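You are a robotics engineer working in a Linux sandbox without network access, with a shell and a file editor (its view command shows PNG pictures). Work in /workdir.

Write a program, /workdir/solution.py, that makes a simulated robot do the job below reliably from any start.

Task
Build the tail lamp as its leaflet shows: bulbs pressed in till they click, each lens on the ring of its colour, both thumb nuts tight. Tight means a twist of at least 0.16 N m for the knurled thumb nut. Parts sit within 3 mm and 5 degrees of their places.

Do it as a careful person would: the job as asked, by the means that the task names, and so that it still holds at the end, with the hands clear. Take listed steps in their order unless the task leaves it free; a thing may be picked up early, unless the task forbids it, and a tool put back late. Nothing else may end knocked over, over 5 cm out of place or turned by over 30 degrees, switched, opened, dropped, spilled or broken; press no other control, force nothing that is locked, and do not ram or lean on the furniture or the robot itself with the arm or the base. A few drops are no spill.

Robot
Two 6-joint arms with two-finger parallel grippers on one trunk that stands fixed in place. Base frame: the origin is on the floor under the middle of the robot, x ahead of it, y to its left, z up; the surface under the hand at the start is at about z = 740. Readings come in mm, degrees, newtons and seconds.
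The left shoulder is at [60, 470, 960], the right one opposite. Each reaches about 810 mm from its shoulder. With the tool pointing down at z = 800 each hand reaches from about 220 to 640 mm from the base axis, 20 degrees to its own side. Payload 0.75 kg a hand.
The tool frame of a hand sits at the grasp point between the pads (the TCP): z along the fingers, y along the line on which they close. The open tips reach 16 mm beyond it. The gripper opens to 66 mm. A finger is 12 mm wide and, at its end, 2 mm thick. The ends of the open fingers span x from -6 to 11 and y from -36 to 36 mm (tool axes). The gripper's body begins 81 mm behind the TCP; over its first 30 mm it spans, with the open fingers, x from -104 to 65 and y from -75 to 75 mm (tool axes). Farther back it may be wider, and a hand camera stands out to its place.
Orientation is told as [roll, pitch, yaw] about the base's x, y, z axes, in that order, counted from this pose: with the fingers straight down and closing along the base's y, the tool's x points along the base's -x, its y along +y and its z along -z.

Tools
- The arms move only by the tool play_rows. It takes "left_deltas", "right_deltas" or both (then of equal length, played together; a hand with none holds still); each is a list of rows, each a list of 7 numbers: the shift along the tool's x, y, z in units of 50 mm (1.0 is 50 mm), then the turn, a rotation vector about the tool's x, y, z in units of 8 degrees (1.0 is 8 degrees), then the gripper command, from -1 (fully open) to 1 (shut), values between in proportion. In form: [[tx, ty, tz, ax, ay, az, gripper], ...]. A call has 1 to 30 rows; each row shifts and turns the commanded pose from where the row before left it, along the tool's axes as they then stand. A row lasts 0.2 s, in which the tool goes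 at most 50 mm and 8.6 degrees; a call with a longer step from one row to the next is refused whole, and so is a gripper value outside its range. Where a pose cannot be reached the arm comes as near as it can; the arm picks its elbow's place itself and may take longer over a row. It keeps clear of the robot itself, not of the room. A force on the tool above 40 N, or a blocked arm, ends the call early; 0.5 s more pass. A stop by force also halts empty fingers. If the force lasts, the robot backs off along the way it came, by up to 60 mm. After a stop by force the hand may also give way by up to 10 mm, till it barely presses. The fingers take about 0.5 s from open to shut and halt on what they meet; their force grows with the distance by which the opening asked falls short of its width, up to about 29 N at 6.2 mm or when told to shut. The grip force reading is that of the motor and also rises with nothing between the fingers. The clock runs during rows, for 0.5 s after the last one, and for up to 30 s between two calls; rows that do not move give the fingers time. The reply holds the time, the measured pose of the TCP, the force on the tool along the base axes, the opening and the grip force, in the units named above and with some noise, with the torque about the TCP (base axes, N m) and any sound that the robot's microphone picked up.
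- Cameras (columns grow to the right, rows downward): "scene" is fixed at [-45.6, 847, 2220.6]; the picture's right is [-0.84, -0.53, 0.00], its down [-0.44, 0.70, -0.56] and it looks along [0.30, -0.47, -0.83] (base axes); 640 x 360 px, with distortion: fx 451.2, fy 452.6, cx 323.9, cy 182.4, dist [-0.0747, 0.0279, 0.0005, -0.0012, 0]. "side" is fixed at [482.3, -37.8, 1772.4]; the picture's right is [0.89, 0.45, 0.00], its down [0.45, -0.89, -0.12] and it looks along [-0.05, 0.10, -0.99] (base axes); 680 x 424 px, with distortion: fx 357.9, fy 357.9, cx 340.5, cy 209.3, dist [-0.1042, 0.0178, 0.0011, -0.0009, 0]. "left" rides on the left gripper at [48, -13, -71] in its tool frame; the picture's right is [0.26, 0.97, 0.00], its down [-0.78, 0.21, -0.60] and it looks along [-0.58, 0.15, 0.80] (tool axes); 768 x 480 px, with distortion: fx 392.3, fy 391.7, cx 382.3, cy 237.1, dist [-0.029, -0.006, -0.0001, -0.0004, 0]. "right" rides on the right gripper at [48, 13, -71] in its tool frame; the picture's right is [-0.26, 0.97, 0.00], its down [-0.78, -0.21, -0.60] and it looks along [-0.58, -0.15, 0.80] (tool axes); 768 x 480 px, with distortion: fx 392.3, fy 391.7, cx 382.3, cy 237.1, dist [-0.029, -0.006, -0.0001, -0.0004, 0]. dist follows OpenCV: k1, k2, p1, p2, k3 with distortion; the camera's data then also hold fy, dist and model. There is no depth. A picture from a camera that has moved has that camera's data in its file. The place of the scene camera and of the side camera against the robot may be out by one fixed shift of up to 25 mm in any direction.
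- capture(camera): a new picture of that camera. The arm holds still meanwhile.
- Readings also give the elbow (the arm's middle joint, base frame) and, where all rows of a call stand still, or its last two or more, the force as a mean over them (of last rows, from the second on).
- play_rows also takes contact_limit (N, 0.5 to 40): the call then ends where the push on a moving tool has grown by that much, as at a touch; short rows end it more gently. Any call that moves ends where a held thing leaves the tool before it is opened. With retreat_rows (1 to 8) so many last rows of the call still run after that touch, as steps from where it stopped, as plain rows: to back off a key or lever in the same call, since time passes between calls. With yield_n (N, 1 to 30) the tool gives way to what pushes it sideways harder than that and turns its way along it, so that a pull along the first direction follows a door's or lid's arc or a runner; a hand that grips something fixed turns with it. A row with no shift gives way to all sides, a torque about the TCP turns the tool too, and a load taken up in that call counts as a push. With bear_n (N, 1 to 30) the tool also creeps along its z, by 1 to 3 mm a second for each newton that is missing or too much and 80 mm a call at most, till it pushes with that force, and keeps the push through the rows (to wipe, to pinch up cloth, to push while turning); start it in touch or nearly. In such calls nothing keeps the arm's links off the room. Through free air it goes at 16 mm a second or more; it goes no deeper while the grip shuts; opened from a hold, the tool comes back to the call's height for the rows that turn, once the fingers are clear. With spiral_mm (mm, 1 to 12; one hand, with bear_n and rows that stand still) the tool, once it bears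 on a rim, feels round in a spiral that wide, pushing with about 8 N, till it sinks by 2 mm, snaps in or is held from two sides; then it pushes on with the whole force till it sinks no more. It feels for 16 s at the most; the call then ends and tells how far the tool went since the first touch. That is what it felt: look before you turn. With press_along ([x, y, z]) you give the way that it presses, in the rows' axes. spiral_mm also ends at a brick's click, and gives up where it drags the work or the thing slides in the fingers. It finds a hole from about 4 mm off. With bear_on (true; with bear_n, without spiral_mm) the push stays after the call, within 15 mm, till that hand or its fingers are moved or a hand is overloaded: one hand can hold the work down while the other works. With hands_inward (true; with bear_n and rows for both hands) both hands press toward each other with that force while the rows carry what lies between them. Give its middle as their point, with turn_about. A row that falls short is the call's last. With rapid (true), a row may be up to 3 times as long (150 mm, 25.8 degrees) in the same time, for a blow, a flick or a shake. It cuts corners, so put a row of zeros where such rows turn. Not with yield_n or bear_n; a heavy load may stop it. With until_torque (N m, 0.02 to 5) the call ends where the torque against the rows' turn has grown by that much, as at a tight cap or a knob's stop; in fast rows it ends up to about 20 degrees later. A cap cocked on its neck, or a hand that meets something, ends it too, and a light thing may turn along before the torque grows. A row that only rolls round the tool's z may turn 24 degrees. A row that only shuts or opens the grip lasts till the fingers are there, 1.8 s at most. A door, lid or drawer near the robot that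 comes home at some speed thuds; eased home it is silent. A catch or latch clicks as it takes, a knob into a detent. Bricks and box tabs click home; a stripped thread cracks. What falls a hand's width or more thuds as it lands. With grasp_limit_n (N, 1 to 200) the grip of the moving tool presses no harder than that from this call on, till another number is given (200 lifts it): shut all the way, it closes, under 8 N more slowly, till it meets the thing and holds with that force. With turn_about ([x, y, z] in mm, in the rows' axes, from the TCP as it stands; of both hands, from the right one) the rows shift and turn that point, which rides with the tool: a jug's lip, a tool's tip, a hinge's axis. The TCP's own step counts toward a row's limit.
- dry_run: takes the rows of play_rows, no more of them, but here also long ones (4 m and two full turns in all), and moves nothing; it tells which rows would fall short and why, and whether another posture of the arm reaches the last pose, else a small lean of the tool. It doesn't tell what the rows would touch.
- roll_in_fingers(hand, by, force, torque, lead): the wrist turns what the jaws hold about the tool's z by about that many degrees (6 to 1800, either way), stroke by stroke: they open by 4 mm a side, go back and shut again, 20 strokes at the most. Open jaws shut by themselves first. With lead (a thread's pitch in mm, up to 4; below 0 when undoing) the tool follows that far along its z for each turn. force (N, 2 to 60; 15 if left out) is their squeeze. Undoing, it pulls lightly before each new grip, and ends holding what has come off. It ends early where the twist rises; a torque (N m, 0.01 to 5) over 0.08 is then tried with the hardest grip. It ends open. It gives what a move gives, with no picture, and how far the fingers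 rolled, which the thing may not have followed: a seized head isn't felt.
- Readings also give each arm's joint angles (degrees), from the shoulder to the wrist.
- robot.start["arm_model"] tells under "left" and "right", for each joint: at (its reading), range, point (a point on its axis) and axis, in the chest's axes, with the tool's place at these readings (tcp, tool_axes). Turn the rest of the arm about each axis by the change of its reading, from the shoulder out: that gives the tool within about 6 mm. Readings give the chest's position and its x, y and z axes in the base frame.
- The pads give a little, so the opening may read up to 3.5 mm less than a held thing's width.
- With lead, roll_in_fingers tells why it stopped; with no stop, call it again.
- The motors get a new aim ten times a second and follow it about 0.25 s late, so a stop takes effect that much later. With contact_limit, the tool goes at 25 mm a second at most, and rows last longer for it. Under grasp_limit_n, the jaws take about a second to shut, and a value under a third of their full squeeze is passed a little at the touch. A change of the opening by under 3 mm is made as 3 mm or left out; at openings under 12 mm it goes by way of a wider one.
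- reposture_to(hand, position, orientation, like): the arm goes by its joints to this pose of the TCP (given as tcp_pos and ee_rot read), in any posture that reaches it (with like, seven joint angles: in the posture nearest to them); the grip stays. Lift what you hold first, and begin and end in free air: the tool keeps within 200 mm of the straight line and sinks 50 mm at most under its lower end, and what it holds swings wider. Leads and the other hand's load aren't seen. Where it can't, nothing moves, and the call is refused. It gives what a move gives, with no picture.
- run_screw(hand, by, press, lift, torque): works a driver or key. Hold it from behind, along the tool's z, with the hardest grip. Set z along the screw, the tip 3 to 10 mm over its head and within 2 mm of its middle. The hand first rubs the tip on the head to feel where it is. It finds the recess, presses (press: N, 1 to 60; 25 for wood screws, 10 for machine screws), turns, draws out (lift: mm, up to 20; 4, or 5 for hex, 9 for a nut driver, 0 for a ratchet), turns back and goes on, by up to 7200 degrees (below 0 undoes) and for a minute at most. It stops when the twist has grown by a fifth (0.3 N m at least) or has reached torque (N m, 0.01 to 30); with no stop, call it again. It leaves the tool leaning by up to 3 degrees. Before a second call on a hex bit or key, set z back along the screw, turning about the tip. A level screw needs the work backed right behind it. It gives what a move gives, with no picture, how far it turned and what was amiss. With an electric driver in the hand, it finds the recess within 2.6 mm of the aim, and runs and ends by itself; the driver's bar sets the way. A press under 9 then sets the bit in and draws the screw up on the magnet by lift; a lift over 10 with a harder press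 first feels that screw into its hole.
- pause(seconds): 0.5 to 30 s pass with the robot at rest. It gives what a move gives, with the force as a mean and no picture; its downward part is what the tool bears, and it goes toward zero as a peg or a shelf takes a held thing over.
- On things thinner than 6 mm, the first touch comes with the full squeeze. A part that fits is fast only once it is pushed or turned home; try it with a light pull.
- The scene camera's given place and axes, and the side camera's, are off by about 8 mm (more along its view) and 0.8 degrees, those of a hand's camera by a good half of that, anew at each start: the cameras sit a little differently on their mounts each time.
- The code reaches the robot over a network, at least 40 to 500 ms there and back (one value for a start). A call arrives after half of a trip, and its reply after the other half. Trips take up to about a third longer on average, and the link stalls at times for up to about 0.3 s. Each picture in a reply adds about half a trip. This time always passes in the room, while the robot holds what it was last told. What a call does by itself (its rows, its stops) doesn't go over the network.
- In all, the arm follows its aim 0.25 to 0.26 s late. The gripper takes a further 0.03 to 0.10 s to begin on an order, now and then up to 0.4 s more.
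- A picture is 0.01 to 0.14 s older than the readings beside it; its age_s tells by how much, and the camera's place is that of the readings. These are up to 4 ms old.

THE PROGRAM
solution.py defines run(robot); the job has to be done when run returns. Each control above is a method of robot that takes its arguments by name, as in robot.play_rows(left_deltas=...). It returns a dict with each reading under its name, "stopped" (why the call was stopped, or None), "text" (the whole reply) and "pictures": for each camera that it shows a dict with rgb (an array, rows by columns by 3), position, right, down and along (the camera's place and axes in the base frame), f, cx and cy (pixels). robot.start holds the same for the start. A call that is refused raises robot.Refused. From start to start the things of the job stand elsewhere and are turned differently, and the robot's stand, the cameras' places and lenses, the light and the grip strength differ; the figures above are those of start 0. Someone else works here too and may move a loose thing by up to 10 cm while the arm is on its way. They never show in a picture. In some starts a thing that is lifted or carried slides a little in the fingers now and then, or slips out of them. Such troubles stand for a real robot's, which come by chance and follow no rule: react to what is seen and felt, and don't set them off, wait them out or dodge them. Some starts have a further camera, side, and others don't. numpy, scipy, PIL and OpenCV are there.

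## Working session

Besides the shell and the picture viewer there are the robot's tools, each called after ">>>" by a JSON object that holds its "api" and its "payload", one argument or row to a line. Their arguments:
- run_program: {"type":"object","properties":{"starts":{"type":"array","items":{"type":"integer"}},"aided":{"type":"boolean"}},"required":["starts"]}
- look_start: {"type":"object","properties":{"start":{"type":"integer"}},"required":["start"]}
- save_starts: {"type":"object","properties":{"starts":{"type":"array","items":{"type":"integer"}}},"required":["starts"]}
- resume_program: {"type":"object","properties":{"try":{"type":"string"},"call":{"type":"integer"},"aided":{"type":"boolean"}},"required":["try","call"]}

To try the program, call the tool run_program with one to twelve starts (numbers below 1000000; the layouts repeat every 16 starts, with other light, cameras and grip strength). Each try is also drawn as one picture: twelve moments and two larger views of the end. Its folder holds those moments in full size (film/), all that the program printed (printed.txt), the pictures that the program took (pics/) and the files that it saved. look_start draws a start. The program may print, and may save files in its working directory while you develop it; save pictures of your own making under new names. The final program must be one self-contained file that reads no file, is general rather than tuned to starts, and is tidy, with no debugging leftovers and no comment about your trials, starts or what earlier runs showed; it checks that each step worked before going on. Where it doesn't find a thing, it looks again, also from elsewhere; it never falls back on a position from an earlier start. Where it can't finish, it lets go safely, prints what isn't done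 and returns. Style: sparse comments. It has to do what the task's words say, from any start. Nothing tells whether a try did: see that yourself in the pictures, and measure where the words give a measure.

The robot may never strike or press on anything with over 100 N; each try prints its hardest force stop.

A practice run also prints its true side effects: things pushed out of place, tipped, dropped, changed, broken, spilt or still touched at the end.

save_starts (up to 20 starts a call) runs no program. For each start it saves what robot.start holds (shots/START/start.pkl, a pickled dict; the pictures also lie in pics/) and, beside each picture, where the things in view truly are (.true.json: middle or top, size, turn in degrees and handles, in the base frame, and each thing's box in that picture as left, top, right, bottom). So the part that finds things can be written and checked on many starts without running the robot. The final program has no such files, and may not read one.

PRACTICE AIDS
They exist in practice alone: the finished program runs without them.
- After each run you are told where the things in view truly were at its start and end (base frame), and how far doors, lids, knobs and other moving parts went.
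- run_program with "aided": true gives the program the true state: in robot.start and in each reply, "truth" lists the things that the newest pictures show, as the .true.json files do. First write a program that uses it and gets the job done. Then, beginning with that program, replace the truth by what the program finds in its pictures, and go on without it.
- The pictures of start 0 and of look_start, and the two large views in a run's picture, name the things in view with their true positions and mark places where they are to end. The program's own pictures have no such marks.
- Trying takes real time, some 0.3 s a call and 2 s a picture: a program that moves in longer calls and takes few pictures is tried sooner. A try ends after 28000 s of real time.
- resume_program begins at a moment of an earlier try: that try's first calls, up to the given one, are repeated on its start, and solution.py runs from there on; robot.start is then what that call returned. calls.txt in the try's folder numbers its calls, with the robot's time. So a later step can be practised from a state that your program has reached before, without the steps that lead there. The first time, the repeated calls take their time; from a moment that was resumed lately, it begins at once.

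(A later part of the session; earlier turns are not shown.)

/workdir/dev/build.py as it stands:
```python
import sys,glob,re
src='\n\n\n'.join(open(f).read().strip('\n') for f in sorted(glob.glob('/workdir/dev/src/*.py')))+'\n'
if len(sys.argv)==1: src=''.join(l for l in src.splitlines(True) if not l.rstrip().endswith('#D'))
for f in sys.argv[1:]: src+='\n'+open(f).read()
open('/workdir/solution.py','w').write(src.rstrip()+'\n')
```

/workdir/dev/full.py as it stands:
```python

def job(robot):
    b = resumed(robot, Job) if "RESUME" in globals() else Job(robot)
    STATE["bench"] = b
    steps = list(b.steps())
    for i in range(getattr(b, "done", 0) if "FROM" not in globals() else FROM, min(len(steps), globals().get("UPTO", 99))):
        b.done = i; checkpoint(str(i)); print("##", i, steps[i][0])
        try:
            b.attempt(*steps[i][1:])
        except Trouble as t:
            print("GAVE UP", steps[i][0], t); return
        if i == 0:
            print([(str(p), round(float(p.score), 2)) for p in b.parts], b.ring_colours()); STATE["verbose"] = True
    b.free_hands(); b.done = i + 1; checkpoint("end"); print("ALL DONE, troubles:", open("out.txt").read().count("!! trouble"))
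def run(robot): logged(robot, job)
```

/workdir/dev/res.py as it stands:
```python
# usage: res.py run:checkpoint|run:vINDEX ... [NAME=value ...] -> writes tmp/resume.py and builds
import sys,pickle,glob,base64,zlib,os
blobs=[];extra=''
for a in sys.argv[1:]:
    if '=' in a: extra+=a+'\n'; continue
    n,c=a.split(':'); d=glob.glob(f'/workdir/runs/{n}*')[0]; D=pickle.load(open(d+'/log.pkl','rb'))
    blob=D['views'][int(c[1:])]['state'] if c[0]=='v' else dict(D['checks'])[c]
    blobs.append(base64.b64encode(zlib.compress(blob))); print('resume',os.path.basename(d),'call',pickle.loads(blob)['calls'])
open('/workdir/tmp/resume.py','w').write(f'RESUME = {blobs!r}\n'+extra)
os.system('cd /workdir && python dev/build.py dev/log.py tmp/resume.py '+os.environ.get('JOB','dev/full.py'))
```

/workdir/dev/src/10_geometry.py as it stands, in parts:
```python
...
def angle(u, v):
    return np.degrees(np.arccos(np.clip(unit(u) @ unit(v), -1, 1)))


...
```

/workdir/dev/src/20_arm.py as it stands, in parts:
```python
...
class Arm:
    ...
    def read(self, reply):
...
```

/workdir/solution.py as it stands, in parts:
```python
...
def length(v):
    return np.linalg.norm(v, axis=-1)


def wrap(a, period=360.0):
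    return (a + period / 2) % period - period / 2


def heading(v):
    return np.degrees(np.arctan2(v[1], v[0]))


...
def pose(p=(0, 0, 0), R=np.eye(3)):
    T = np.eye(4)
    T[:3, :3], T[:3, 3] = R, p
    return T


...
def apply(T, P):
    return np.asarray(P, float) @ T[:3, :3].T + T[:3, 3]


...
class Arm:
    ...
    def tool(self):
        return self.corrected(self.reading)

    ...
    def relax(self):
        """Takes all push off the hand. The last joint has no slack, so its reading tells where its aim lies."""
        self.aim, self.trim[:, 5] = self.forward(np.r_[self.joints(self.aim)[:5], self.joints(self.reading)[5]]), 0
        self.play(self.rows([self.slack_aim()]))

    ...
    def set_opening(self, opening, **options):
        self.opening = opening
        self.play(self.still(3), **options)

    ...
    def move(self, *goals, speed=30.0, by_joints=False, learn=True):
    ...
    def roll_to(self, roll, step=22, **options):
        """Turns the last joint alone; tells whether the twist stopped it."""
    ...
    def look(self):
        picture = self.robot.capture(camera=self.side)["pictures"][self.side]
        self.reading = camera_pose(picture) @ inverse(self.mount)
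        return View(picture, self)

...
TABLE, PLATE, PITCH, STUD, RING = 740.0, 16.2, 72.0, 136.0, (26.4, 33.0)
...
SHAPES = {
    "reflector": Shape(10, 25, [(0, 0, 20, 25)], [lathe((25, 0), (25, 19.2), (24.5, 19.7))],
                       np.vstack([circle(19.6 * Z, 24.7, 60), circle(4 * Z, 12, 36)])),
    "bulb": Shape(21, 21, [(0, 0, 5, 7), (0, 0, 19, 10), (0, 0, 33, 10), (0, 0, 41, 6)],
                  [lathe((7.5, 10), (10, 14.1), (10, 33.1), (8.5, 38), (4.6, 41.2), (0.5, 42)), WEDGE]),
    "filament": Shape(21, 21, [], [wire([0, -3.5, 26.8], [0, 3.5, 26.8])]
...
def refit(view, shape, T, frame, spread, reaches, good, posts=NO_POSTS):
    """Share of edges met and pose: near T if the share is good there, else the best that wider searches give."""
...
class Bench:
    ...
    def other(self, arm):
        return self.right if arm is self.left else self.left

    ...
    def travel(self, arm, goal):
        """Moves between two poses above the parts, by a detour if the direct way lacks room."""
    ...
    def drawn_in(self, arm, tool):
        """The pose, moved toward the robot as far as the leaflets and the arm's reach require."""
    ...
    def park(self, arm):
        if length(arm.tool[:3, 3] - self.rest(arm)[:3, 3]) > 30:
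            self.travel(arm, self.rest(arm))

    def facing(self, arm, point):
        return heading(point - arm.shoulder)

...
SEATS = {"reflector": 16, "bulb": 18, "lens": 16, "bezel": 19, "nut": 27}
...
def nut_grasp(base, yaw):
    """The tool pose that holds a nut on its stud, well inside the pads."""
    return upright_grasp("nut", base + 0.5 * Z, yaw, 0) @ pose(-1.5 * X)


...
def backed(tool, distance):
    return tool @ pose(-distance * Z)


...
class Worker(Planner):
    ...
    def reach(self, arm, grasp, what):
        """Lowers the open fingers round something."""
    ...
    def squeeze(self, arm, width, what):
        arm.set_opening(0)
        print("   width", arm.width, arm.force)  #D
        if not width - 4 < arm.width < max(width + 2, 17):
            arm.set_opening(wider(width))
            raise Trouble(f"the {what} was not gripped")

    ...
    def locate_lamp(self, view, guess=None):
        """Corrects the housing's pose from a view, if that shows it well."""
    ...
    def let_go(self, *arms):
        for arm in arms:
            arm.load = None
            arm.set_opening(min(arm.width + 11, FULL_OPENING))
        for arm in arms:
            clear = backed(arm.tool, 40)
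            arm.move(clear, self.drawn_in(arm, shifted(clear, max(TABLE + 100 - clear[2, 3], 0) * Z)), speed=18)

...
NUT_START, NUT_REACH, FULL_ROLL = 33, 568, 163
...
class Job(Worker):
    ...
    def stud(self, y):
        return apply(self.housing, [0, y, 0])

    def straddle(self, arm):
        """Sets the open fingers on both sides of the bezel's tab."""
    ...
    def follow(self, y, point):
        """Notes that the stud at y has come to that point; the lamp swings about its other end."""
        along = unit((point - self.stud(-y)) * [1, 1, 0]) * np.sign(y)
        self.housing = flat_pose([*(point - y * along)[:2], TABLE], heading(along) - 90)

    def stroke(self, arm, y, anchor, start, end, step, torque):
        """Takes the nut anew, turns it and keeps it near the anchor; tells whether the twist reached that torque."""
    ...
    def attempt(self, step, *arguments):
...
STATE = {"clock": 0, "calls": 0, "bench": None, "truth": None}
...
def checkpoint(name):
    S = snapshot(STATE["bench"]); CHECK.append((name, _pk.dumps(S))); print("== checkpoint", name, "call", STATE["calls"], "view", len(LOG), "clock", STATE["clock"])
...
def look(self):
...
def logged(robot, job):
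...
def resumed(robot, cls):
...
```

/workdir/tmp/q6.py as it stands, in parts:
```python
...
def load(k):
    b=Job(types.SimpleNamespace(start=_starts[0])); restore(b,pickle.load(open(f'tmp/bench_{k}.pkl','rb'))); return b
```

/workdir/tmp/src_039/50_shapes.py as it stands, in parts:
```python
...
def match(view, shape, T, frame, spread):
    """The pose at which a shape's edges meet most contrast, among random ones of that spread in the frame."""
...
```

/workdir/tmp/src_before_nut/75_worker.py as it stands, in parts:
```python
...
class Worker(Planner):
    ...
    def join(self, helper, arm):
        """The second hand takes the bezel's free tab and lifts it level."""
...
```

>>> {"api": "run_program", "payload": {
  "starts": [128,127,118,122,60,95,129,134],
  "aided": true
}}

```text
start 128: the program ran to its end; ended at 1751 s after 1047 calls; force stops 0; side effects: none; picture: runs/044_start128/film.png
truly, at the start (base frame, mm): tail lamp housing middle [496.0, 61.0, 757.0], turned -92.0 degrees; lamp reflector middle [423.0, 276.0, 750.0], turned 88.0 degrees; orange lens middle [574.0, -297.0, 765.0], turned 123.0 degrees; lamp reflector middle [515.0, 296.0, 750.0], turned -14.0 degrees; red lens middle [330.0, -144.0, 765.0], turned 9.0 degrees; lamp reflector middle [603.0, 305.0, 750.0], turned 42.0 degrees; white lens middle [427.0, -238.0, 765.0], turned 146.0 degrees; chrome bezel middle [612.0, 57.0, 752.0], turned -92.0 degrees; wedge bulb middle [444.0, 404.0, 750.0], turned 142.0 degrees; wedge bulb middle [524.0, 369.0, 750.0], turned -45.0 degrees; wedge bulb middle [321.0, 137.0, 750.0], turned 105.0 degrees; knurled thumb nut middle [401.0, -114.0, 747.0], turned -56.0 degrees; knurled thumb nut middle [411.0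, 27.0, 747.0], turned 27.0 degrees
truly, at the end (base frame, mm): tail lamp housing middle [499.0, 57.0, 757.0], turned -91.0 degrees; lamp reflector middle [506.0, 57.0, 766.0], turned 50.0 degrees; orange lens middle [507.0, 129.0, 781.0], turned 155.0 degrees; lamp reflector middle [507.0, 129.0, 766.0], turned -23.0 degrees; red lens middle [506.0, 58.0, 781.0], turned 99.0 degrees; lamp reflector middle [506.0, -15.0, 766.0], turned 43.0 degrees; white lens middle [507.0, -15.0, 781.0], turned 116.0 degrees; chrome bezel middle [506.0, 58.0, 763.0], turned -90.0 degrees; wedge bulb middle [506.0, 57.0, 779.0], turned -92.0 degrees; wedge bulb middle [507.0, 129.0, 779.0], turned -90.0 degrees; wedge bulb middle [505.0, -15.0, 779.0], turned 89.0 degrees; knurled thumb nut middle [505.0, -79.0, 774.0], turned -122.0 degrees; knurled thumb nut middle [508.0, 193.0, 774.0], turned -60.0 degrees; tail lamp leaflet middle [800.0, 147.0, 873.0], turned -98.0 degrees; kit box leaflet middle [728.0, -318.0, 873.0], turned 88.0 degrees; dirty filter middle [492.0, -454.0, 762.0], turned -89.0 degrees
truly, parts that move: blue kit box left side turns from 90 (shut) to 0 (open) degrees: 0 at the start, 0 to 0 on the way, 0 at the end; blue kit box left lid wing turns from 90 (shut) to 0 (open) degrees: 0 at the start, 0 to 0 on the way, 0 at the end
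@ undo right (50, 774.0) (31, 774.0) [0.15 0.1  0.07 0.1  0.14 0.25 0.24 0.23 0.21 0.14 0.25 0.19 0.14] free [-0.01 -0.02  0.01 -0.02]
ALL DONE, troubles: 1
calls 1047 pictures 178 clock 1750.5 real 3296 cpu 177

start 127: the program ran to its end; ended at 1381 s after 970 calls; force stops 0; side effects: none; picture: runs/044_start127/film.png
truly, at the start (base frame, mm): tail lamp housing middle [408.0, -25.0, 757.0], turned -93.0 degrees; lamp reflector middle [356.0, 198.0, 750.0], turned 29.0 degrees; orange lens middle [396.0, -227.0, 765.0], turned -91.0 degrees; lamp reflector middle [446.0, 275.0, 750.0], turned 101.0 degrees; red lens middle [296.0, -303.0, 765.0], turned 152.0 degrees; lamp reflector middle [546.0, 212.0, 750.0], turned -122.0 degrees; white lens middle [416.0, -366.0, 765.0], turned -33.0 degrees; chrome bezel middle [530.0, -40.0, 752.0], turned -93.0 degrees; wedge bulb middle [448.0, 191.0, 750.0], turned -169.0 degrees; wedge bulb middle [261.0, 145.0, 750.0], turned -136.0 degrees; wedge bulb middle [290.0, 295.0, 750.0], turned -158.0 degrees; knurled thumb nut middle [285.0, -60.0, 747.0], turned -115.0 degrees; knurled thumb nut middle [324.0, -230.0, 747.0], turned -156.0 degrees
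truly, at the end (base frame, mm): tail lamp housing middle [413.0, -22.0, 757.0], turned -93.0 degrees; lamp reflector middle [420.0, -23.0, 766.0], turned -4.0 degrees; orange lens middle [424.0, 49.0, 781.0], turned -123.0 degrees; lamp reflector middle [416.0, -95.0, 766.0], turned 28.0 degrees; red lens middle [421.0, -23.0, 781.0], turned 67.0 degrees; lamp reflector middle [423.0, 49.0, 766.0], turned -138.0 degrees; white lens middle [417.0, -95.0, 781.0], turned -2.0 degrees; chrome bezel middle [420.0, -24.0, 763.0], turned -93.0 degrees; wedge bulb middle [416.0, -95.0, 779.0], turned 87.0 degrees; wedge bulb middle [420.0, -23.0, 779.0], turned 87.0 degrees; knurled thumb nut middle [427.0, 113.0, 774.0], turned 168.0 degrees; knurled thumb nut middle [413.0, -159.0, 774.0], turned 160.0 degrees; tail lamp leaflet middle [752.0, 68.0, 873.0], turned -105.0 degrees; kit box leaflet middle [641.0, -416.0, 873.0], turned 87.0 degrees; dirty filter middle [402.0, -549.0, 762.0], turned -90.0 degrees; blue kit box left lid wing middle [838.0, -248.0, 741.0], turned to 0.0 degrees (shut 90.0, open 0.0)
truly, parts that move: blue kit box left lid wing turns from 90 (shut) to 0 (open) degrees: 0 at the start, 0 to 0 on the way, 0 at the end; blue kit box left back ear turns from 90 (shut) to 0 (open) degrees: 0 at the start, 0 to 0 on the way, 0 at the end
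@ undo right (137, 774.0) (107, 774.0) [0.13 0.08 0.05 0.06 0.18 0.25 0.21 0.24 0.21 0.19 0.19 0.19 0.19] free [-0.02  0.01 -0.   -0.02]
ALL DONE, troubles: 1
calls 970 pictures 162 clock 1380.8 real 2924 cpu 62

start 118: the program ran to its end; ended at 1554 s after 933 calls; force stops 0; side effects: none; picture: runs/044_start118/film.png
truly, at the start (base frame, mm): tail lamp housing middle [491.0, 126.0, 757.0], turned -90.0 degrees; lamp reflector middle [334.0, 346.0, 750.0], turned 29.0 degrees; orange lens middle [375.0, -33.0, 765.0], turned 125.0 degrees; lamp reflector middle [508.0, 431.0, 750.0], turned 17.0 degrees; red lens middle [386.0, -174.0, 765.0], turned -84.0 degrees; lamp reflector middle [433.0, 343.0, 750.0], turned -104.0 degrees; white lens middle [485.0, -144.0, 765.0], turned 88.0 degrees; chrome bezel middle [612.0, 114.0, 752.0], turned -86.0 degrees; wedge bulb middle [555.0, 334.0, 750.0], turned -81.0 degrees; wedge bulb middle [413.0, 432.0, 750.0], turned 92.0 degrees; wedge bulb middle [324.0, 271.0, 750.0], turned -84.0 degrees; knurled thumb nut middle [491.0, 358.0, 747.0], turned 92.0 degrees; knurled thumb nut middle [440.0, -249.0, 747.0], turned -106.0 degrees; tail lamp leaflet middle [799.0, 248.0, 873.0], turned -93.0 degrees
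truly, at the end (base frame, mm): tail lamp housing middle [494.0, 123.0, 757.0], turned -88.0 degrees; lamp reflector middle [501.0, 123.0, 766.0], turned 19.0 degrees; orange lens middle [499.0, 195.0, 781.0], turned 157.0 degrees; lamp reflector middle [504.0, 51.0, 766.0], turned -17.0 degrees; red lens middle [500.0, 123.0, 781.0], turned -52.0 degrees; lamp reflector middle [499.0, 195.0, 766.0], turned -116.0 degrees; white lens middle [503.0, 52.0, 781.0], turned 57.0 degrees; chrome bezel middle [501.0, 124.0, 763.0], turned -88.0 degrees; wedge bulb middle [499.0, 195.0, 779.0], turned -88.0 degrees; wedge bulb middle [501.0, 123.0, 779.0], turned -87.0 degrees; wedge bulb middle [504.0, 51.0, 779.0], turned -87.0 degrees; knurled thumb nut middle [497.0, 259.0, 774.0], turned -33.0 degrees; knurled thumb nut middle [506.0, -13.0, 774.0], turned -108.0 degrees; dirty filter middle [547.0, -406.0, 762.0], turned -83.0 degrees; air cleaner lid middle [533.0, -643.0, 866.0], turned -86.0 degrees; new filter middle [533.0, -643.0, 836.0], turned -86.0 degrees
@ no measure the right arm did not get there
ALL DONE, troubles: 0
calls 933 pictures 164 clock 1554.2 real 3113 cpu 73

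start 122: the program ran to its end; ended at 1338 s after 930 calls; force stops 0; side effects: none; picture: runs/044_start122/film.png
truly, at the start (base frame, mm): tail lamp housing middle [434.0, 15.0, 757.0], turned -89.0 degrees; lamp reflector middle [308.0, 381.0, 750.0], turned -30.0 degrees; orange lens middle [316.0, -347.0, 765.0], turned -20.0 degrees; lamp reflector middle [430.0, 331.0, 750.0], turned 14.0 degrees; red lens middle [324.0, -110.0, 765.0], turned 134.0 degrees; lamp reflector middle [552.0, 370.0, 750.0], turned -144.0 degrees; white lens middle [435.0, -283.0, 765.0], turned 77.0 degrees; chrome bezel middle [544.0, 54.0, 752.0], turned -89.0 degrees; wedge bulb middle [530.0, 262.0, 750.0], turned 27.0 degrees; wedge bulb middle [473.0, 243.0, 750.0], turned 92.0 degrees; wedge bulb middle [408.0, -179.0, 750.0], turned 146.0 degrees; knurled thumb nut middle [407.0, 248.0, 747.0], turned -162.0 degrees; knurled thumb nut middle [517.0, -213.0, 747.0], turned 66.0 degrees; tail lamp leaflet middle [751.0, 181.0, 873.0], turned -81.0 degrees
truly, at the end (base frame, mm): tail lamp housing middle [439.0, 12.0, 757.0], turned -88.0 degrees; lamp reflector middle [444.0, 84.0, 766.0], turned -58.0 degrees; orange lens middle [443.0, 84.0, 781.0], turned -63.0 degrees; lamp reflector middle [446.0, 12.0, 766.0], turned 16.0 degrees; red lens middle [446.0, 12.0, 781.0], turned 134.0 degrees; lamp reflector middle [449.0, -59.0, 766.0], turned 131.0 degrees; white lens middle [449.0, -59.0, 781.0], turned 94.0 degrees; chrome bezel middle [447.0, 12.0, 763.0], turned -88.0 degrees; wedge bulb middle [449.0, -60.0, 779.0], turned 92.0 degrees; wedge bulb middle [446.0, 12.0, 779.0], turned 91.0 degrees; wedge bulb middle [443.0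, 84.0, 779.0], turned -87.0 degrees; knurled thumb nut middle [441.0, 148.0, 774.0], turned 59.0 degrees; knurled thumb nut middle [452.0, -124.0, 774.0], turned -22.0 degrees; tail lamp leaflet middle [751.0, 181.0, 873.0], turned -81.0 degrees; kit box leaflet middle [684.0, -313.0, 873.0], turned 91.0 degrees; dirty filter middle [456.0, -463.0, 762.0], turned -86.0 degrees
truly, parts that move: blue kit box left back ear turns from 90 (shut) to 0 (open) degrees: 0 at the start, 0 to 0 on the way, 0 at the end; blue kit box left lid wing turns from 90 (shut) to 0 (open) degrees: 0 at the start, 0 to 0 on the way, 0 at the end
@ undo right (304, 774.0) (294, 774.0) [0.06 0.16 0.27 0.24 0.29 0.24 0.2  0.15 0.15 0.05 0.15 0.21 0.23] free [ 0.03 -0.01  0.04  0.02]
ALL DONE, troubles: 2
calls 930 pictures 166 clock 1338.2 real 2797 cpu 61

start 60: the program ran to its end; ended at 1140 s after 772 calls; force stops 0; side effects: none; picture: runs/044_start60/film.png
truly, at the start (base frame, mm): tail lamp housing middle [465.0, -107.0, 757.0], turned -93.0 degrees; lamp reflector middle [517.0, 136.0, 750.0], turned 4.0 degrees; orange lens middle [403.0, -363.0, 765.0], turned 166.0 degrees; lamp reflector middle [426.0, 219.0, 750.0], turned 151.0 degrees; red lens middle [351.0, -216.0, 765.0], turned -160.0 degrees; lamp reflector middle [592.0, 81.0, 750.0], turned 173.0 degrees; white lens middle [533.0, -432.0, 765.0], turned 74.0 degrees; chrome bezel middle [587.0, -114.0, 752.0], turned -93.0 degrees; wedge bulb middle [506.0, 210.0, 750.0], turned 158.0 degrees; wedge bulb middle [318.0, 192.0, 750.0], turned -114.0 degrees; wedge bulb middle [391.0, 89.0, 750.0], turned 142.0 degrees; knurled thumb nut middle [305.0, -376.0, 747.0], turned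 157.0 degrees; knurled thumb nut middle [480.0, -341.0, 747.0], turned 38.0 degrees; dirty filter middle [456.0, -622.0, 762.0], turned -90.0 degrees; kit box leaflet middle [696.0, -491.0, 873.0], turned 87.0 degrees
truly, at the end (base frame, mm): tail lamp housing middle [470.0, -123.0, 757.0], turned -96.0 degrees; lamp reflector middle [469.0, -195.0, 766.0], turned -73.0 degrees; orange lens middle [485.0, -52.0, 781.0], turned 133.0 degrees; lamp reflector middle [477.0, -123.0, 766.0], turned 59.0 degrees; red lens middle [477.0, -122.0, 781.0], turned -165.0 degrees; lamp reflector middle [484.0, -52.0, 766.0], turned 153.0 degrees; white lens middle [469.0, -195.0, 781.0], turned 42.0 degrees; chrome bezel middle [477.0, -123.0, 763.0], turned -96.0 degrees; wedge bulb middle [469.0, -195.0, 779.0], turned 83.0 degrees; wedge bulb middle [485.0, -52.0, 779.0], turned 83.0 degrees; knurled thumb nut middle [305.0, -376.0, 747.0], turned 157.0 degrees; knurled thumb nut middle [492.0, 12.0, 774.0], turned -158.0 degrees; tail lamp leaflet middle [761.0, 7.0, 873.0], turned -98.0 degrees; kit box leaflet middle [696.0, -491.0, 873.0], turned 87.0 degrees; dirty filter middle [456.0, -622.0, 762.0], turned -90.0 degrees; blue kit box left lid wing middle [894.0, -324.0, 741.0], turned to 0.0 degrees (shut 90.0, open 0.0)
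truly, parts that move: blue kit box left back ear turns from 90 (shut) to 0 (open) degrees: 0 at the start, 0 to 0 on the way, 0 at the end; blue kit box left lid wing turns from 90 (shut) to 0 (open) degrees: 0 at the start, 0 to 0 on the way, 0 at the end
!! trouble: the left arm did not get there
GAVE UP tightening the left nut the left arm did not get there
calls 772 pictures 140 clock 1139.5 real 2111 cpu 49

start 95: the program ran to its end; ended at 1197 s after 884 calls; force stops 0; side effects: none; picture: runs/044_start95/film.png
truly, at the start (base frame, mm): tail lamp housing middle [408.0, -24.0, 757.0], turned -93.0 degrees; lamp reflector middle [356.0, 198.0, 750.0], turned 29.0 degrees; orange lens middle [396.0, -227.0, 765.0], turned -91.0 degrees; lamp reflector middle [446.0, 275.0, 750.0], turned 101.0 degrees; red lens middle [296.0, -303.0, 765.0], turned 152.0 degrees; lamp reflector middle [546.0, 212.0, 750.0], turned -122.0 degrees; white lens middle [416.0, -366.0, 765.0], turned -33.0 degrees; chrome bezel middle [530.0, -40.0, 752.0], turned -93.0 degrees; wedge bulb middle [448.0, 191.0, 750.0], turned -169.0 degrees; wedge bulb middle [261.0, 145.0, 750.0], turned -136.0 degrees; wedge bulb middle [290.0, 295.0, 750.0], turned -158.0 degrees; knurled thumb nut middle [285.0, -60.0, 747.0], turned -115.0 degrees; knurled thumb nut middle [324.0, -230.0, 747.0], turned -156.0 degrees; kit box leaflet middle [641.0, -416.0, 873.0], turned 87.0 degrees; dirty filter middle [403.0, -549.0, 762.0], turned -90.0 degrees
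truly, at the end (base frame, mm): tail lamp housing middle [404.0, -39.0, 757.0], turned -99.0 degrees; lamp reflector middle [411.0, -39.0, 766.0], turned 1.0 degrees; orange lens middle [421.0, 30.0, 781.0], turned -127.0 degrees; lamp reflector middle [400.0, -111.0, 766.0], turned 15.0 degrees; red lens middle [411.0, -39.0, 781.0], turned 166.0 degrees; lamp reflector middle [422.0, 32.0, 766.0], turned -142.0 degrees; white lens middle [400.0, -111.0, 781.0], turned -3.0 degrees; chrome bezel middle [410.0, -40.0, 763.0], turned -99.0 degrees; wedge bulb middle [421.0, 31.0, 779.0], turned 82.0 degrees; wedge bulb middle [400.0, -111.0, 779.0], turned 82.0 degrees; wedge bulb middle [411.0, -40.0, 779.0], turned 81.0 degrees; knurled thumb nut middle [431.0, 95.0, 774.0], turned 156.0 degrees; knurled thumb nut middle [390.0, -174.0, 774.0], turned -170.0 degrees; tail lamp leaflet middle [752.0, 69.0, 873.0], turned -105.0 degrees; kit box leaflet middle [641.0, -416.0, 873.0], turned 87.0 degrees; dirty filter middle [403.0, -549.0, 762.0], turned -90.0 degrees
truly, parts that move: blue kit box left lid wing turns from 90 (shut) to 0 (open) degrees: 0 at the start, 0 to 0 on the way, 0 at the end; blue kit box left back ear turns from 90 (shut) to 0 (open) degrees: 0 at the start, 0 to 0 on the way, 0 at the end
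@ undo right (115, 774.0) (71, 774.0) [0.18 0.16 0.21 0.16 0.17 0.19 0.14 0.2  0.16 0.16 0.15 0.2  0.16] free [-0.03  0.01  0.02  0.04]
ALL DONE, troubles: 2
calls 884 pictures 153 clock 1196.5 real 2229 cpu 54

start 129: the program ran to its end; ended at 1093 s after 790 calls; force stops 0; side effects: tl nut1 is still touched; picture: runs/044_start129/film.png
truly, at the start (base frame, mm): tail lamp housing middle [477.0, -10.0, 757.0], turned -86.0 degrees; lamp reflector middle [330.0, 180.0, 750.0], turned 38.0 degrees; orange lens middle [560.0, -215.0, 765.0], turned -8.0 degrees; lamp reflector middle [582.0, 216.0, 750.0], turned -169.0 degrees; red lens middle [409.0, -250.0, 765.0], turned -6.0 degrees; lamp reflector middle [425.0, 240.0, 750.0], turned 116.0 degrees; white lens middle [331.0, -139.0, 765.0], turned -42.0 degrees; chrome bezel middle [582.0, 4.0, 752.0], turned -87.0 degrees; wedge bulb middle [442.0, 316.0, 750.0], turned -134.0 degrees; wedge bulb middle [363.0, -41.0, 750.0], turned -85.0 degrees; wedge bulb middle [384.0, -335.0, 750.0], turned -119.0 degrees; knurled thumb nut middle [332.0, -212.0, 747.0], turned 1.0 degrees; knurled thumb nut middle [314.0, -56.0, 747.0], turned 38.0 degrees
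truly, at the end (base frame, mm): tail lamp housing middle [497.0, -62.0, 757.0], turned -90.0 degrees; lamp reflector middle [504.0, -62.0, 766.0], turned 101.0 degrees; orange lens middle [504.0, 9.0, 781.0], turned -11.0 degrees; lamp reflector middle [503.0, -134.0, 766.0], turned -173.0 degrees; red lens middle [503.0, -62.0, 781.0], turned -39.0 degrees; lamp reflector middle [504.0, 9.0, 766.0], turned 96.0 degrees; white lens middle [504.0, -133.0, 781.0], turned -42.0 degrees; chrome bezel middle [504.0, -62.0, 763.0], turned -90.0 degrees; wedge bulb middle [504.0, -62.0, 779.0], turned 88.0 degrees; wedge bulb middle [504.0, 10.0, 779.0], turned -90.0 degrees; wedge bulb middle [503.0, -134.0, 779.0], turned 90.0 degrees; knurled thumb nut middle [332.0, -212.0, 747.0], turned 1.0 degrees; knurled thumb nut middle [505.0, 74.0, 774.0], turned -61.0 degrees; tail lamp leaflet middle [739.0, 102.0, 873.0], turned -89.0 degrees; kit box leaflet middle [730.0, -359.0, 873.0], turned 93.0 degrees; dirty filter middle [506.0, -515.0, 762.0], turned -84.0 degrees
truly, parts that move: blue kit box left lid wing turns from 90 (shut) to 0 (open) degrees: 0 at the start, 0 to 0 on the way, 0 at the end
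 trouble: the left arm was stopped: stopped in row 1 (left hand): the held thing left the tool; the commanded pose is now the measured one
GAVE UP tightening the left nut the left arm was stopped: stopped in row 1 (left hand): the held thing left the tool; the commanded pose is now the measured one
calls 790 pictures 138 clock 1092.9 real 1920 cpu 55

start 134: the program ran to its end; ended at 1383 s after 920 calls; force stops 0; side effects: none; picture: runs/044_start134/film.png
truly, at the start (base frame, mm): tail lamp housing middle [491.0, 126.0, 757.0], turned -90.0 degrees; lamp reflector middle [334.0, 346.0, 750.0], turned 29.0 degrees; orange lens middle [375.0, -33.0, 765.0], turned 125.0 degrees; lamp reflector middle [508.0, 431.0, 750.0], turned 17.0 degrees; red lens middle [386.0, -174.0, 765.0], turned -84.0 degrees; lamp reflector middle [433.0, 343.0, 750.0], turned -104.0 degrees; white lens middle [485.0, -144.0, 765.0], turned 88.0 degrees; chrome bezel middle [612.0, 114.0, 752.0], turned -86.0 degrees; wedge bulb middle [555.0, 334.0, 750.0], turned -81.0 degrees; wedge bulb middle [413.0, 432.0, 750.0], turned 92.0 degrees; wedge bulb middle [324.0, 271.0, 750.0], turned -84.0 degrees; knurled thumb nut middle [491.0, 358.0, 747.0], turned 92.0 degrees; knurled thumb nut middle [440.0, -249.0, 747.0], turned -106.0 degrees
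truly, at the end (base frame, mm): tail lamp housing middle [490.0, 124.0, 757.0], turned -89.0 degrees; lamp reflector middle [498.0, 124.0, 766.0], turned 18.0 degrees; orange lens middle [496.0, 196.0, 781.0], turned 154.0 degrees; lamp reflector middle [498.0, 52.0, 766.0], turned -28.0 degrees; red lens middle [497.0, 124.0, 781.0], turned -51.0 degrees; lamp reflector middle [496.0, 196.0, 766.0], turned -119.0 degrees; white lens middle [498.0, 52.0, 781.0], turned 61.0 degrees; chrome bezel middle [497.0, 124.0, 763.0], turned -89.0 degrees; wedge bulb middle [496.0, 196.0, 779.0], turned -89.0 degrees; wedge bulb middle [498.0, 52.0, 779.0], turned -90.0 degrees; wedge bulb middle [497.0, 124.0, 779.0], turned -89.0 degrees; knurled thumb nut middle [496.0, 260.0, 774.0], turned -31.0 degrees; knurled thumb nut middle [499.0, -12.0, 774.0], turned -77.0 degrees; kit box leaflet middle [768.0, -246.0, 873.0], turned 94.0 degrees; dirty filter middle [547.0, -406.0, 762.0], turned -83.0 degrees; tail lamp leaflet middle [799.0, 248.0, 873.0], turned -93.0 degrees
    raise Trouble(f"the {self.side} arm did not get there")
<run_path>.Trouble: the right arm did not get there
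calls 920 pictures 168 clock 1382.8 real 2613 cpu 75
```

```bash
cd /workdir; for d in runs/044_start*; do echo "== ${d: -3}"; grep "^!!\|^@\|crack" $d/out.txt | cut -c1-170; done; grep -v "grasp error\|   width\|   nut " runs/044_start60/out.txt | sed -n '/## 12/,$p' | grep -B7 -m1 "^!!" | cut -c1-150
```

```text
== 118
@ undo left (307, 774.0) (305, 774.0) [0.07 0.11 0.18 0.24 0.31 0.25 0.19 0.11 0.06 0.04 0.19 0.24 0.27] free [-0.   -0.    0.02 -0.03]
@ no measure the right arm did not get there
== 122
!! trouble: the left arm was stopped: stopped in row 7 (left hand): the held thing left the tool; the commanded pose is now the measured one
!! trouble: the nut was not gripped
@ undo left (216, 774.0) (215, 774.0) [0.21 0.16 0.16 0.09 0.1  0.19 0.26 0.21 0.13 0.15 0.16 0.11 0.07] free [ 0.02  0.02  0.03 -0.01]
@ undo right (304, 774.0) (294, 774.0) [0.06 0.16 0.27 0.24 0.29 0.24 0.2  0.15 0.15 0.05 0.15 0.21 0.23] free [ 0.03 -0.01  0.04  0.02]
== 127
!! trouble: the right arm was stopped: stopped in row 20 (right hand): the held thing left the tool; the commanded pose is now the measured one
@ undo left (102, 774.0) (100, 774.0) [0.08 0.16 0.13 0.07 0.16 0.24 0.25 0.23 0.19 0.18 0.11 0.1  0.19] free [ 0.01  0.03 -0.   -0.  ]
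@ undo right (137, 774.0) (107, 774.0) [0.13 0.08 0.05 0.06 0.18 0.25 0.21 0.24 0.21 0.19 0.19 0.19 0.19] free [-0.02  0.01 -0.   -0.02]
== 128
!! trouble: the nut was not gripped
@ undo left (332, 774.0) (330, 774.0) [0.2  0.17 0.12 0.07 0.09 0.15 0.25 0.21 0.22 0.16 0.19 0.12 0.1 ] free [ 0.02 -0.01  0.03  0.01]
@ undo right (50, 774.0) (31, 774.0) [0.15 0.1  0.07 0.1  0.14 0.25 0.24 0.23 0.21 0.14 0.25 0.19 0.14] free [-0.01 -0.02  0.01 -0.02]
== 129
!! trouble: the left arm was stopped: stopped in row 1 (left hand): the held thing left the tool; the commanded pose is now the measured one
!! trouble: the left arm was stopped: stopped in row 1 (left hand): the held thing left the tool; the commanded pose is now the measured one
!! trouble: the left arm was stopped: stopped in row 7 (left hand): the held thing left the tool; the commanded pose is now the measured one
!! trouble: the left arm was stopped: stopped in row 7 (left hand): the held thing left the tool; the commanded pose is now the measured one
!! trouble: the left arm was stopped: stopped in row 1 (left hand): the held thing left the tool; the commanded pose is now the measured one
== 134
@ undo left (304, 774.0) (302, 774.0) [0.12 0.03 0.1  0.26 0.28 0.26 0.18 0.17 0.09 0.05 0.13 0.2  0.32] free [ 0.04  0.04  0.03 -0.  ]
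@ no measure the right arm did not get there
== t60
!! trouble: the left arm was stopped: stopped in row 7 (left hand): the held thing left the tool; the commanded pose is now the measured one
!! trouble: the left arm was stopped: stopped in row 6 (left hand): the held thing left the tool; the commanded pose is now the measured one
!! trouble: the left arm was stopped: stopped in row 6 (left hand): the held thing left the tool; the commanded pose is now the measured one
!! trouble: the fingers did not get round the nut
!! trouble: the left arm did not get there
== t95
!! trouble: the left arm was stopped: stopped in row 7 (left hand): the held thing left the tool; the commanded pose is now the measured one
!! trouble: the left arm was stopped: stopped in row 7 (left hand): the held thing left the tool; the commanded pose is now the measured one
@ undo left (108, 774.0) (106, 774.0) [0.11 0.22 0.37 0.3  0.3  0.22 0.19 0.16 0.13 0.24 0.27 0.29 0.27] free [ 0.05 -0.01 -0.   -0.01]
@ undo right (115, 774.0) (71, 774.0) [0.18 0.16 0.21 0.16 0.17 0.19 0.14 0.2  0.16 0.16 0.15 0.2  0.16] free [-0.03  0.01  0.02  0.04]
   stroke False 0.12 326 21.8 0.04 32.0 [ 2.77 -0.   19.67] 28.0 23.4
   drift [6.5  8.18 0.  ] [5.25 4.97] 21.8
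  view 122 c586 l stroke tighten_nut
   stroke True 0.12 139 21.8 -0.21 32.6 [ 1.47 -0.   21.42] 27.1 23.9
   drift [1.99 5.94 0.  ] [3.21 3.12] 21.8
  view 123 c597 l stroke tighten_nut
   [601] play_rows stopped: stopped in row 7 (left hand): the held thing left the tool; the commanded pose is now the measured one
!! trouble: the left arm was stopped: stopped in row 7 (left hand): the held thing left the tool; the commanded pose is now the measured one
```

```bash
cd /workdir && cat > tmp/nt3.py <<'E'
# depth of each nut in degrees past the 774.5 height, from the true heights and turns
import sys,glob,pickle,re,numpy as np
for d in sorted(sum((glob.glob(f'runs/{n}*') for n in sys.argv[1:]),[])):
    D=pickle.load(open(d+'/log.pkl','rb')); V=D['views']; res={}; vi=None
    for l in open(d+'/out.txt'):
        m=re.match(r'\s+view (\d+) ',l)
        if m: vi=int(m[1])
        if l.startswith('   stroke'): w=l.split(); res[vi]=w[2][1:]+('!' if w[1] in('True',w[2]) else '')
    for side,y in (('left',136),('right',-136)):
        S=[]
        for i,v in enumerate(V):
            if v['side']!=side or not {'stroke','tighten_nut','true_turn'}&set(v['tag'][:1]): continue
            T=v['truth'] or []; h=[t for t in T if 'housing' in t['name']]; nn=[t for t in T if 'thumb' in t['name']]
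            if not(h and nn): continue
            p=v['housing']@[0,y,0,1]; k=min(nn,key=lambda t:np.linalg.norm(np.subtract(t['centre'],p[:3])))
            if np.linalg.norm(np.subtract(k['centre'],p[:3])[:2])<30: S.append(((h[0]['yaw']-k['yaw'])%360,k['centre'][2],k['foot_top_z'][0],res.get(i,v['tag'][0][:2])))
        if not S: continue
        a,z,f=np.array([s[:3] for s in S]).T
        F=np.arange(360); bad=np.array([np.sum(((a-x)%360<180)!=(z-f==7))+np.sum(np.abs(np.diff((774-z)*360+(a-x)%360)-140)>200) for x in F])
        ok=F[bad==bad.min()]; x=np.degrees(np.angle(np.exp(1j*np.radians(ok)).mean()))
        A=(774-z)*360+(a-x)%360
        print(d[-3:],side[0],f'±{len(ok)//2} bad{bad.min()} first {A[0]:.0f}:',' '.join(f'{q:.0f}[{s[3]}]' for q,s in zip(A,S) if q>-330))
E
python tmp/nt3.py 041 044
```

```text
127 l ±15 bad0 first -1966: -16[.12!] 127[.3] 129[.3] 130[.3] 131[.3] 132[.3] 133[.3] 134[ti]
127 r ±16 bad0 first -1964: -19[.12!] 56[.3] 63[.3] 67[.3] 70[.3] 73[.3] 74[.3] 77[ti]
128 l ±17 bad0 first -1964: -18[.12!] 126[.3] 130[.3] 130[.3] 132[.3] 134[.3] 134[.3] 136[.3] 136[.3] 136[.3] 140[.3] 140[.12!] 142[.3] 142[.3] 142[.3] 142[.3] 144[.3] 144[.3] 146[.3] 146[.3] 146[.3] 146[.3] 146[.12!] 146[.3] 146[.3] 148[.3] 148[.3] 150[.3] 148[.3] 150[.3] 150[.3] 150[.3] 152[.3] 152[ti]
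128 r ±10 bad0 first -1964: -51[.3] -28[.3] -11[.3] 10[.3] 19[.3] 40[.3] 45[.3] 45[.3] 47[.3] 51[.3] 72[ti]
118 l ±13 bad0 first -1967: -14[.12!] 142[.32!] 147[.22!] 148[ti] 148[tr] 146[tr]
118 r ±8 bad0 first -1972: -46[.12!] -9[.32] 67[.32] 78[.22!] 80[ti]
122 l ±8 bad0 first -1972: -24[.12!] 114[.32] 128[st] 172[.12!] 170[.32!] 172[.22!] 172[ti] 172[tr] 170[tr]
122 r ±15 bad0 first -1966: -16[.12!] 34[.32] 84[.32] 102[.12!] 110[.32] 112[.32] 116[.22!] 116[ti] 116[tr] 106[tr]
127 l ±15 bad0 first -1966: -16[.12!] 99[.32] 126[.32] 128[.22!] 128[ti] 128[tr] 127[tr]
127 r ±16 bad0 first -1964: -17[.12!] 52[.32] 96[.32] 107[st] 106[.12!] 106[.32] 106[.32] 107[.22] 106[.12!] 106[.32] 107[.32] 106[.22!] 106[ti] 106[tr] 76[tr]
128 l ±16 bad0 first -1964: -17[.12!] 140[.32] 148[.32] 149[.22!] 150[ti] 150[tr] 148[tr]
128 r ±15 bad0 first -1965: -16[.12!] 29[.32] 98[.32] 120[st] 120[.12!] 120[.32] 129[.32] 131[.22!] 132[ti] 132[tr] 113[tr]
129 l ±14 bad0 first -1966: -28[.12!] 100[.32] 140[.32] 160[.12!] 146[.32] 164[.12!] 164[st] 164[.12!] 164[st] 166[.12!] 166[.32]
134 l ±19 bad0 first -1962: -20[.12!] 130[.32] 150[.32] 152[.22!] 152[ti] 152[tr] 150[tr]
134 r ±17 bad0 first -1964: -26[.32] 56[.32] 66[.22!] 68[ti]
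t60 l ±15 bad0 first -1965: -16[.12!] 128[st] 139[.12!] 143[.32] 161[.32] 163[.12!] 162[.32] 163[st] 163[st] 164[st]
t95 l ±14 bad0 first -1966: -14[.12!] 100[st] 138[.12!] 126[st] 140[.12!] 142[.32!] 142[.22!] 142[ti] 142[tr] 140[tr]
t95 r ±17 bad0 first -1960: -21[.12!] 19[.32!] 60[.22!] 74[ti] 74[tr] 30[tr]
```

```bash
cd /workdir && cat > dev/tight4.py <<'E'


def true_turn(b, arm, y):
    arm.look(); T = STATE["last"]["truth"]
    h = [t for t in T if "housing" in t["name"]]; n = [t for t in T if "thumb" in t["name"]]; z = [t for t in T if "bezel" in t["name"]]
    n = min(n, key=lambda t: length(np.subtract(t["centre"], b.stud(y))))
    STATE["bezel"] = z and (z[0]["centre"][2], z[0].get("tilt"), z[0].get("foot_top_z"))
    return round(h[0]["yaw"] - n["yaw"])
ZERO = globals().get("ZERO", {})
def depth(b, arm, y): return round(wrap(true_turn(b, arm, y) - ZERO[y] - 60) + 60)
def grab(b, arm, y, start):
    arm.roll_to(start)
    T = b.housing @ pose([0, y, 27])
    share, found = refit(arm.look(), SHAPES["nut"], T, T, [3, 3, 0.5, 0.1, 0.1, 0.01], (2, 1.2, 0.8, 0.5), 0.78)
    b.follow(y, found[:3, 3]); b.reach(arm, nut_grasp(found[:3, 3], heading(-arm.tool[:3, 0])), "nut"); arm.relax()
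    b.squeeze(arm, 22, "nut")
def fine(b, arm, y, start, end, limit=9):
    grab(b, arm, y, start); out = []; s = np.sign(end - start); t = []
    for a in np.arange(start, end + 0.1 * s, 6 * s)[1:]:
        arm.roll_to(a, 3.1); t.append(arm.torque[2]); out.append(f"{depth(b, arm, y)}:{t[-1] * 100:.0f}")
        if len(t) > 1 and np.mean(t[-2:]) > limit: break
    arm.set_opening(34); arm.relax(); print("@", arm.side, *out, STATE["bezel"])
    return np.mean(t[-2:]) > limit
def spin(b, y):
    arm = b.left if y > 0 else b.right; helper = b.other(arm)
    b.straddle(helper); helper.set_opening(33); anchor = b.stud(y); ZERO[y] = true_turn(b, arm, y) + 1965; print("@ zero", ZERO)
    for i in range(6): b.stroke(arm, y, anchor, -FULL_ROLL, FULL_ROLL - 100 * (i == 5), 20, 0.12)
    return arm, helper
def onto(b, y):
    arm = b.left if y > 0 else b.right; helper = b.other(arm)
    arm.opening, base = 34, apply(b.housing, [0, y, SEATS["nut"]])
    b.travel(arm, b.drawn_in(arm, backed(nut_grasp(base, b.facing(arm, base)), 70)))
    arm.move(backed(nut_grasp(base, b.facing(arm, base)), 20))
    b.straddle(helper); helper.set_opening(33)
    return arm, helper
def job(robot):
    b = resumed(robot, Job); STATE["verbose"] = False
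    y = STUD; arm, helper = spin(b, y)
    for _ in range(5):
        if fine(b, arm, y, -42, 42, 0.17): break
    checkpoint("a")
    for _ in range(3):
        d = depth(b, arm, y) - 70
        if d > 5: fine(b, arm, y, 30, 30 - min(d, 72))
    b.let_go(arm, helper); b.park(helper); b.locate_lamp(arm.look()); checkpoint("b")
    y = -STUD; b.attempt(b.start_nut, y); arm, helper = spin(b, y); checkpoint("c")
    for _ in range(4): fine(b, arm, y, -42, 42, 0.3)
    checkpoint("d"); b.let_go(arm, helper); b.park(helper); b.locate_lamp(arm.look())
    y = STUD; arm, helper = onto(b, y); checkpoint("e")
    for _ in range(3): fine(b, arm, y, -24, 24, 0.33)
    print("done")
def run(robot): logged(robot, job)
E
JOB=dev/tight4.py python dev/res.py 044_start95:12; grep -n "def spin" solution.py
```

```text
resume 044_start95 call 457
710:def spin(view, shape, T, turns):
2109:def spin(b, y):
```

```bash
cd /workdir && sed -i 's/spin(b, y)/spin6(b, y)/g' dev/tight4.py && JOB=dev/tight4.py python dev/res.py 044_start95:12; grep -o "^def [a-z_0-9]*" solution.py | sort | uniq -d
```

```text
resume 044_start95 call 457
def run
```

>>> {"api": "resume_program", "payload": {
  "try": "044_start95",
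  "call": 457,
  "aided": true
}}

```text
start 95: the program ran to its end; ended at 1172 s after 542 calls; force stops 0; side effects: tl bezel is still touched; picture: runs/045_start95/film.png
truly, at the start (base frame, mm): tail lamp housing middle [408.0, -24.0, 757.0], turned -93.0 degrees; lamp reflector middle [356.0, 198.0, 750.0], turned 29.0 degrees; orange lens middle [396.0, -227.0, 765.0], turned -91.0 degrees; lamp reflector middle [446.0, 275.0, 750.0], turned 101.0 degrees; red lens middle [296.0, -303.0, 765.0], turned 152.0 degrees; lamp reflector middle [546.0, 212.0, 750.0], turned -122.0 degrees; white lens middle [416.0, -366.0, 765.0], turned -33.0 degrees; chrome bezel middle [530.0, -40.0, 752.0], turned -93.0 degrees; wedge bulb middle [448.0, 191.0, 750.0], turned -169.0 degrees; wedge bulb middle [261.0, 145.0, 750.0], turned -136.0 degrees; wedge bulb middle [290.0, 295.0, 750.0], turned -158.0 degrees; knurled thumb nut middle [285.0, -60.0, 747.0], turned -115.0 degrees; knurled thumb nut middle [324.0, -230.0, 747.0], turned -156.0 degrees; kit box leaflet middle [641.0, -416.0, 873.0], turned 87.0 degrees; dirty filter middle [403.0, -549.0, 762.0], turned -90.0 degrees
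truly, at the end (base frame, mm): tail lamp housing middle [408.0, 3.0, 757.0], turned -101.0 degrees; lamp reflector middle [415.0, 1.0, 766.0], turned -3.0 degrees; orange lens middle [427.0, 71.0, 781.0], turned -130.0 degrees; lamp reflector middle [402.0, -70.0, 766.0], turned 15.0 degrees; red lens middle [414.0, 1.0, 781.0], turned 164.0 degrees; lamp reflector middle [428.0, 72.0, 766.0], turned -144.0 degrees; white lens middle [401.0, -70.0, 781.0], turned -6.0 degrees; chrome bezel middle [414.0, 2.0, 763.0], turned -101.0 degrees; wedge bulb middle [428.0, 72.0, 779.0], turned 80.0 degrees; wedge bulb middle [402.0, -70.0, 779.0], turned 80.0 degrees; wedge bulb middle [415.0, 1.0, 779.0], turned 79.0 degrees; knurled thumb nut middle [440.0, 135.0, 774.0], turned -159.0 degrees; knurled thumb nut middle [390.0, -132.0, 774.0], turned 108.0 degrees; tail lamp leaflet middle [752.0, 69.0, 873.0], turned -105.0 degrees; kit box leaflet middle [641.0, -416.0, 873.0], turned 87.0 degrees; dirty filter middle [403.0, -549.0, 762.0], turned -90.0 degrees
truly, parts that move: blue kit box left lid wing turns from 90 (shut) to 0 (open) degrees: 0 at the start, 0 to 0 on the way, 0 at the end; blue kit box left back ear turns from 90 (shut) to 0 (open) degrees: 0 at the start, 0 to 0 on the way, 0 at the end
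@ left 93:30 93:18 93:8 93:22 93:34 93:28 93:21 93:11 (763.0, 0, [759.0, 767.0])
done
calls 999 pictures 160 clock 1172.3 real 2381 cpu 9
```

```bash
cd /workdir; grep -v "grasp error\|width\|drift\|   nut \|   stroke" runs/045_start95/out.txt | grep "^@\|==\|!!\|Error\|Trouble\|heard" | cut -c1-250
```

```text
@ zero {136.0: 1765}
@ left -111:4 -105:2 -99:3 -93:1 -87:0 -81:-1 -75:2 -69:0 -63:1 -57:5 -51:3 -45:4 -39:1 -33:4 (763.0, 0, [759.0, 767.0])
@ left -28:6 -22:2 -16:1 -9:2 -4:5 3:3 9:-2 15:2 21:0 26:5 33:5 39:6 45:3 51:3 (763.0, 0, [759.0, 767.0])
@ left 57:3 62:5 69:0 75:-2 81:4 87:6 93:1 98:13 103:12 109:18 114:20 (764.0, 0, [760.0, 768.0])
== checkpoint a call 639 view 50 clock 813.2
@ left 109:-17 103:-12 97:-8 91:-5 84:-7 78:-8 72:-1 (763.0, 0, [759.0, 768.0])
== checkpoint b call 670 view 62 clock 840.3
@ zero {136.0: 1765, -136.0: 1835}
== checkpoint c call 776 view 77 clock 988.7
@ right -112:5 -106:4 -101:7 -95:7 -89:3 -82:-2 -77:4 -71:5 -65:7 -59:1 -54:6 -47:6 -42:11 -36:7 (763.0, 0, [759.0, 767.0])
@ right -31:3 -24:4 -19:6 -13:3 -8:9 -2:10 5:7 10:15 16:13 22:12 27:14 32:12 38:9 44:17 (763.0, 0, [759.0, 767.0])
@ right 49:21 53:22 60:9 66:14 72:6 78:18 83:20 89:28 93:29 94:23 94:13 94:13 94:33 97:36 (763.0, 0, [759.0, 767.0])
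@ right 101:18 105:24 106:6 106:12 108:22 112:27 115:29 116:34 (763.0, 0, [759.0, 767.0])
== checkpoint d call 908 view 131 clock 1089.0
== checkpoint e call 927 view 133 clock 1116.7
@ left 75:20 80:27 86:24 89:33 90:26 91:24 91:14 91:12 (763.0, 0, [759.0, 767.0])
@ left 91:19 91:14 91:13 91:33 91:28 92:26 92:17 92:17 (763.0, 0, [759.0, 767.0])
@ left 93:30 93:18 93:8 93:22 93:34 93:28 93:21 93:11 (763.0, 0, [759.0, 767.0])
```

```bash
cd /workdir && python - <<'E'
s=open('dev/tight4.py').read()
s=s[:s.index('def job(robot)')].replace("b.straddle(helper); helper.set_opening(33); anchor","b.straddle(helper); helper.set_opening(14); anchor")+'''def job(robot):
    b = resumed(robot, Job); STATE["verbose"] = False
    for y in (-STUD,):
        b.attempt(b.start_nut, y); arm, helper = spin6(b, y); checkpoint("c%d" % y)
        b.stroke(arm, y, b.stud(y), -80, 80, 20, 0.12); print("@", depth(b, arm, y))
        if not any(fine(b, arm, y, -42, 42, 0.2) for _ in range(2)):
            for _ in range(10):
                stop = b.stroke(arm, y, b.stud(y), -FULL_ROLL, FULL_ROLL, 20, 0.12); SEATS["nut"] -= 0.9
                print("@ on", stop, depth(b, arm, y), [t["centre"] for t in STATE["last"]["truth"] if "thumb" in t["name"]])
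                if stop: break
        b.let_go(arm, helper); b.park(helper); b.locate_lamp(arm.look())
    print("done")
def run(robot): logged(robot, job)
'''
open('dev/tight5.py','w').write(s)
E
JOB=dev/tight5.py python dev/res.py 044_start95:1
```

```text
resume 044_start95 call 75
```

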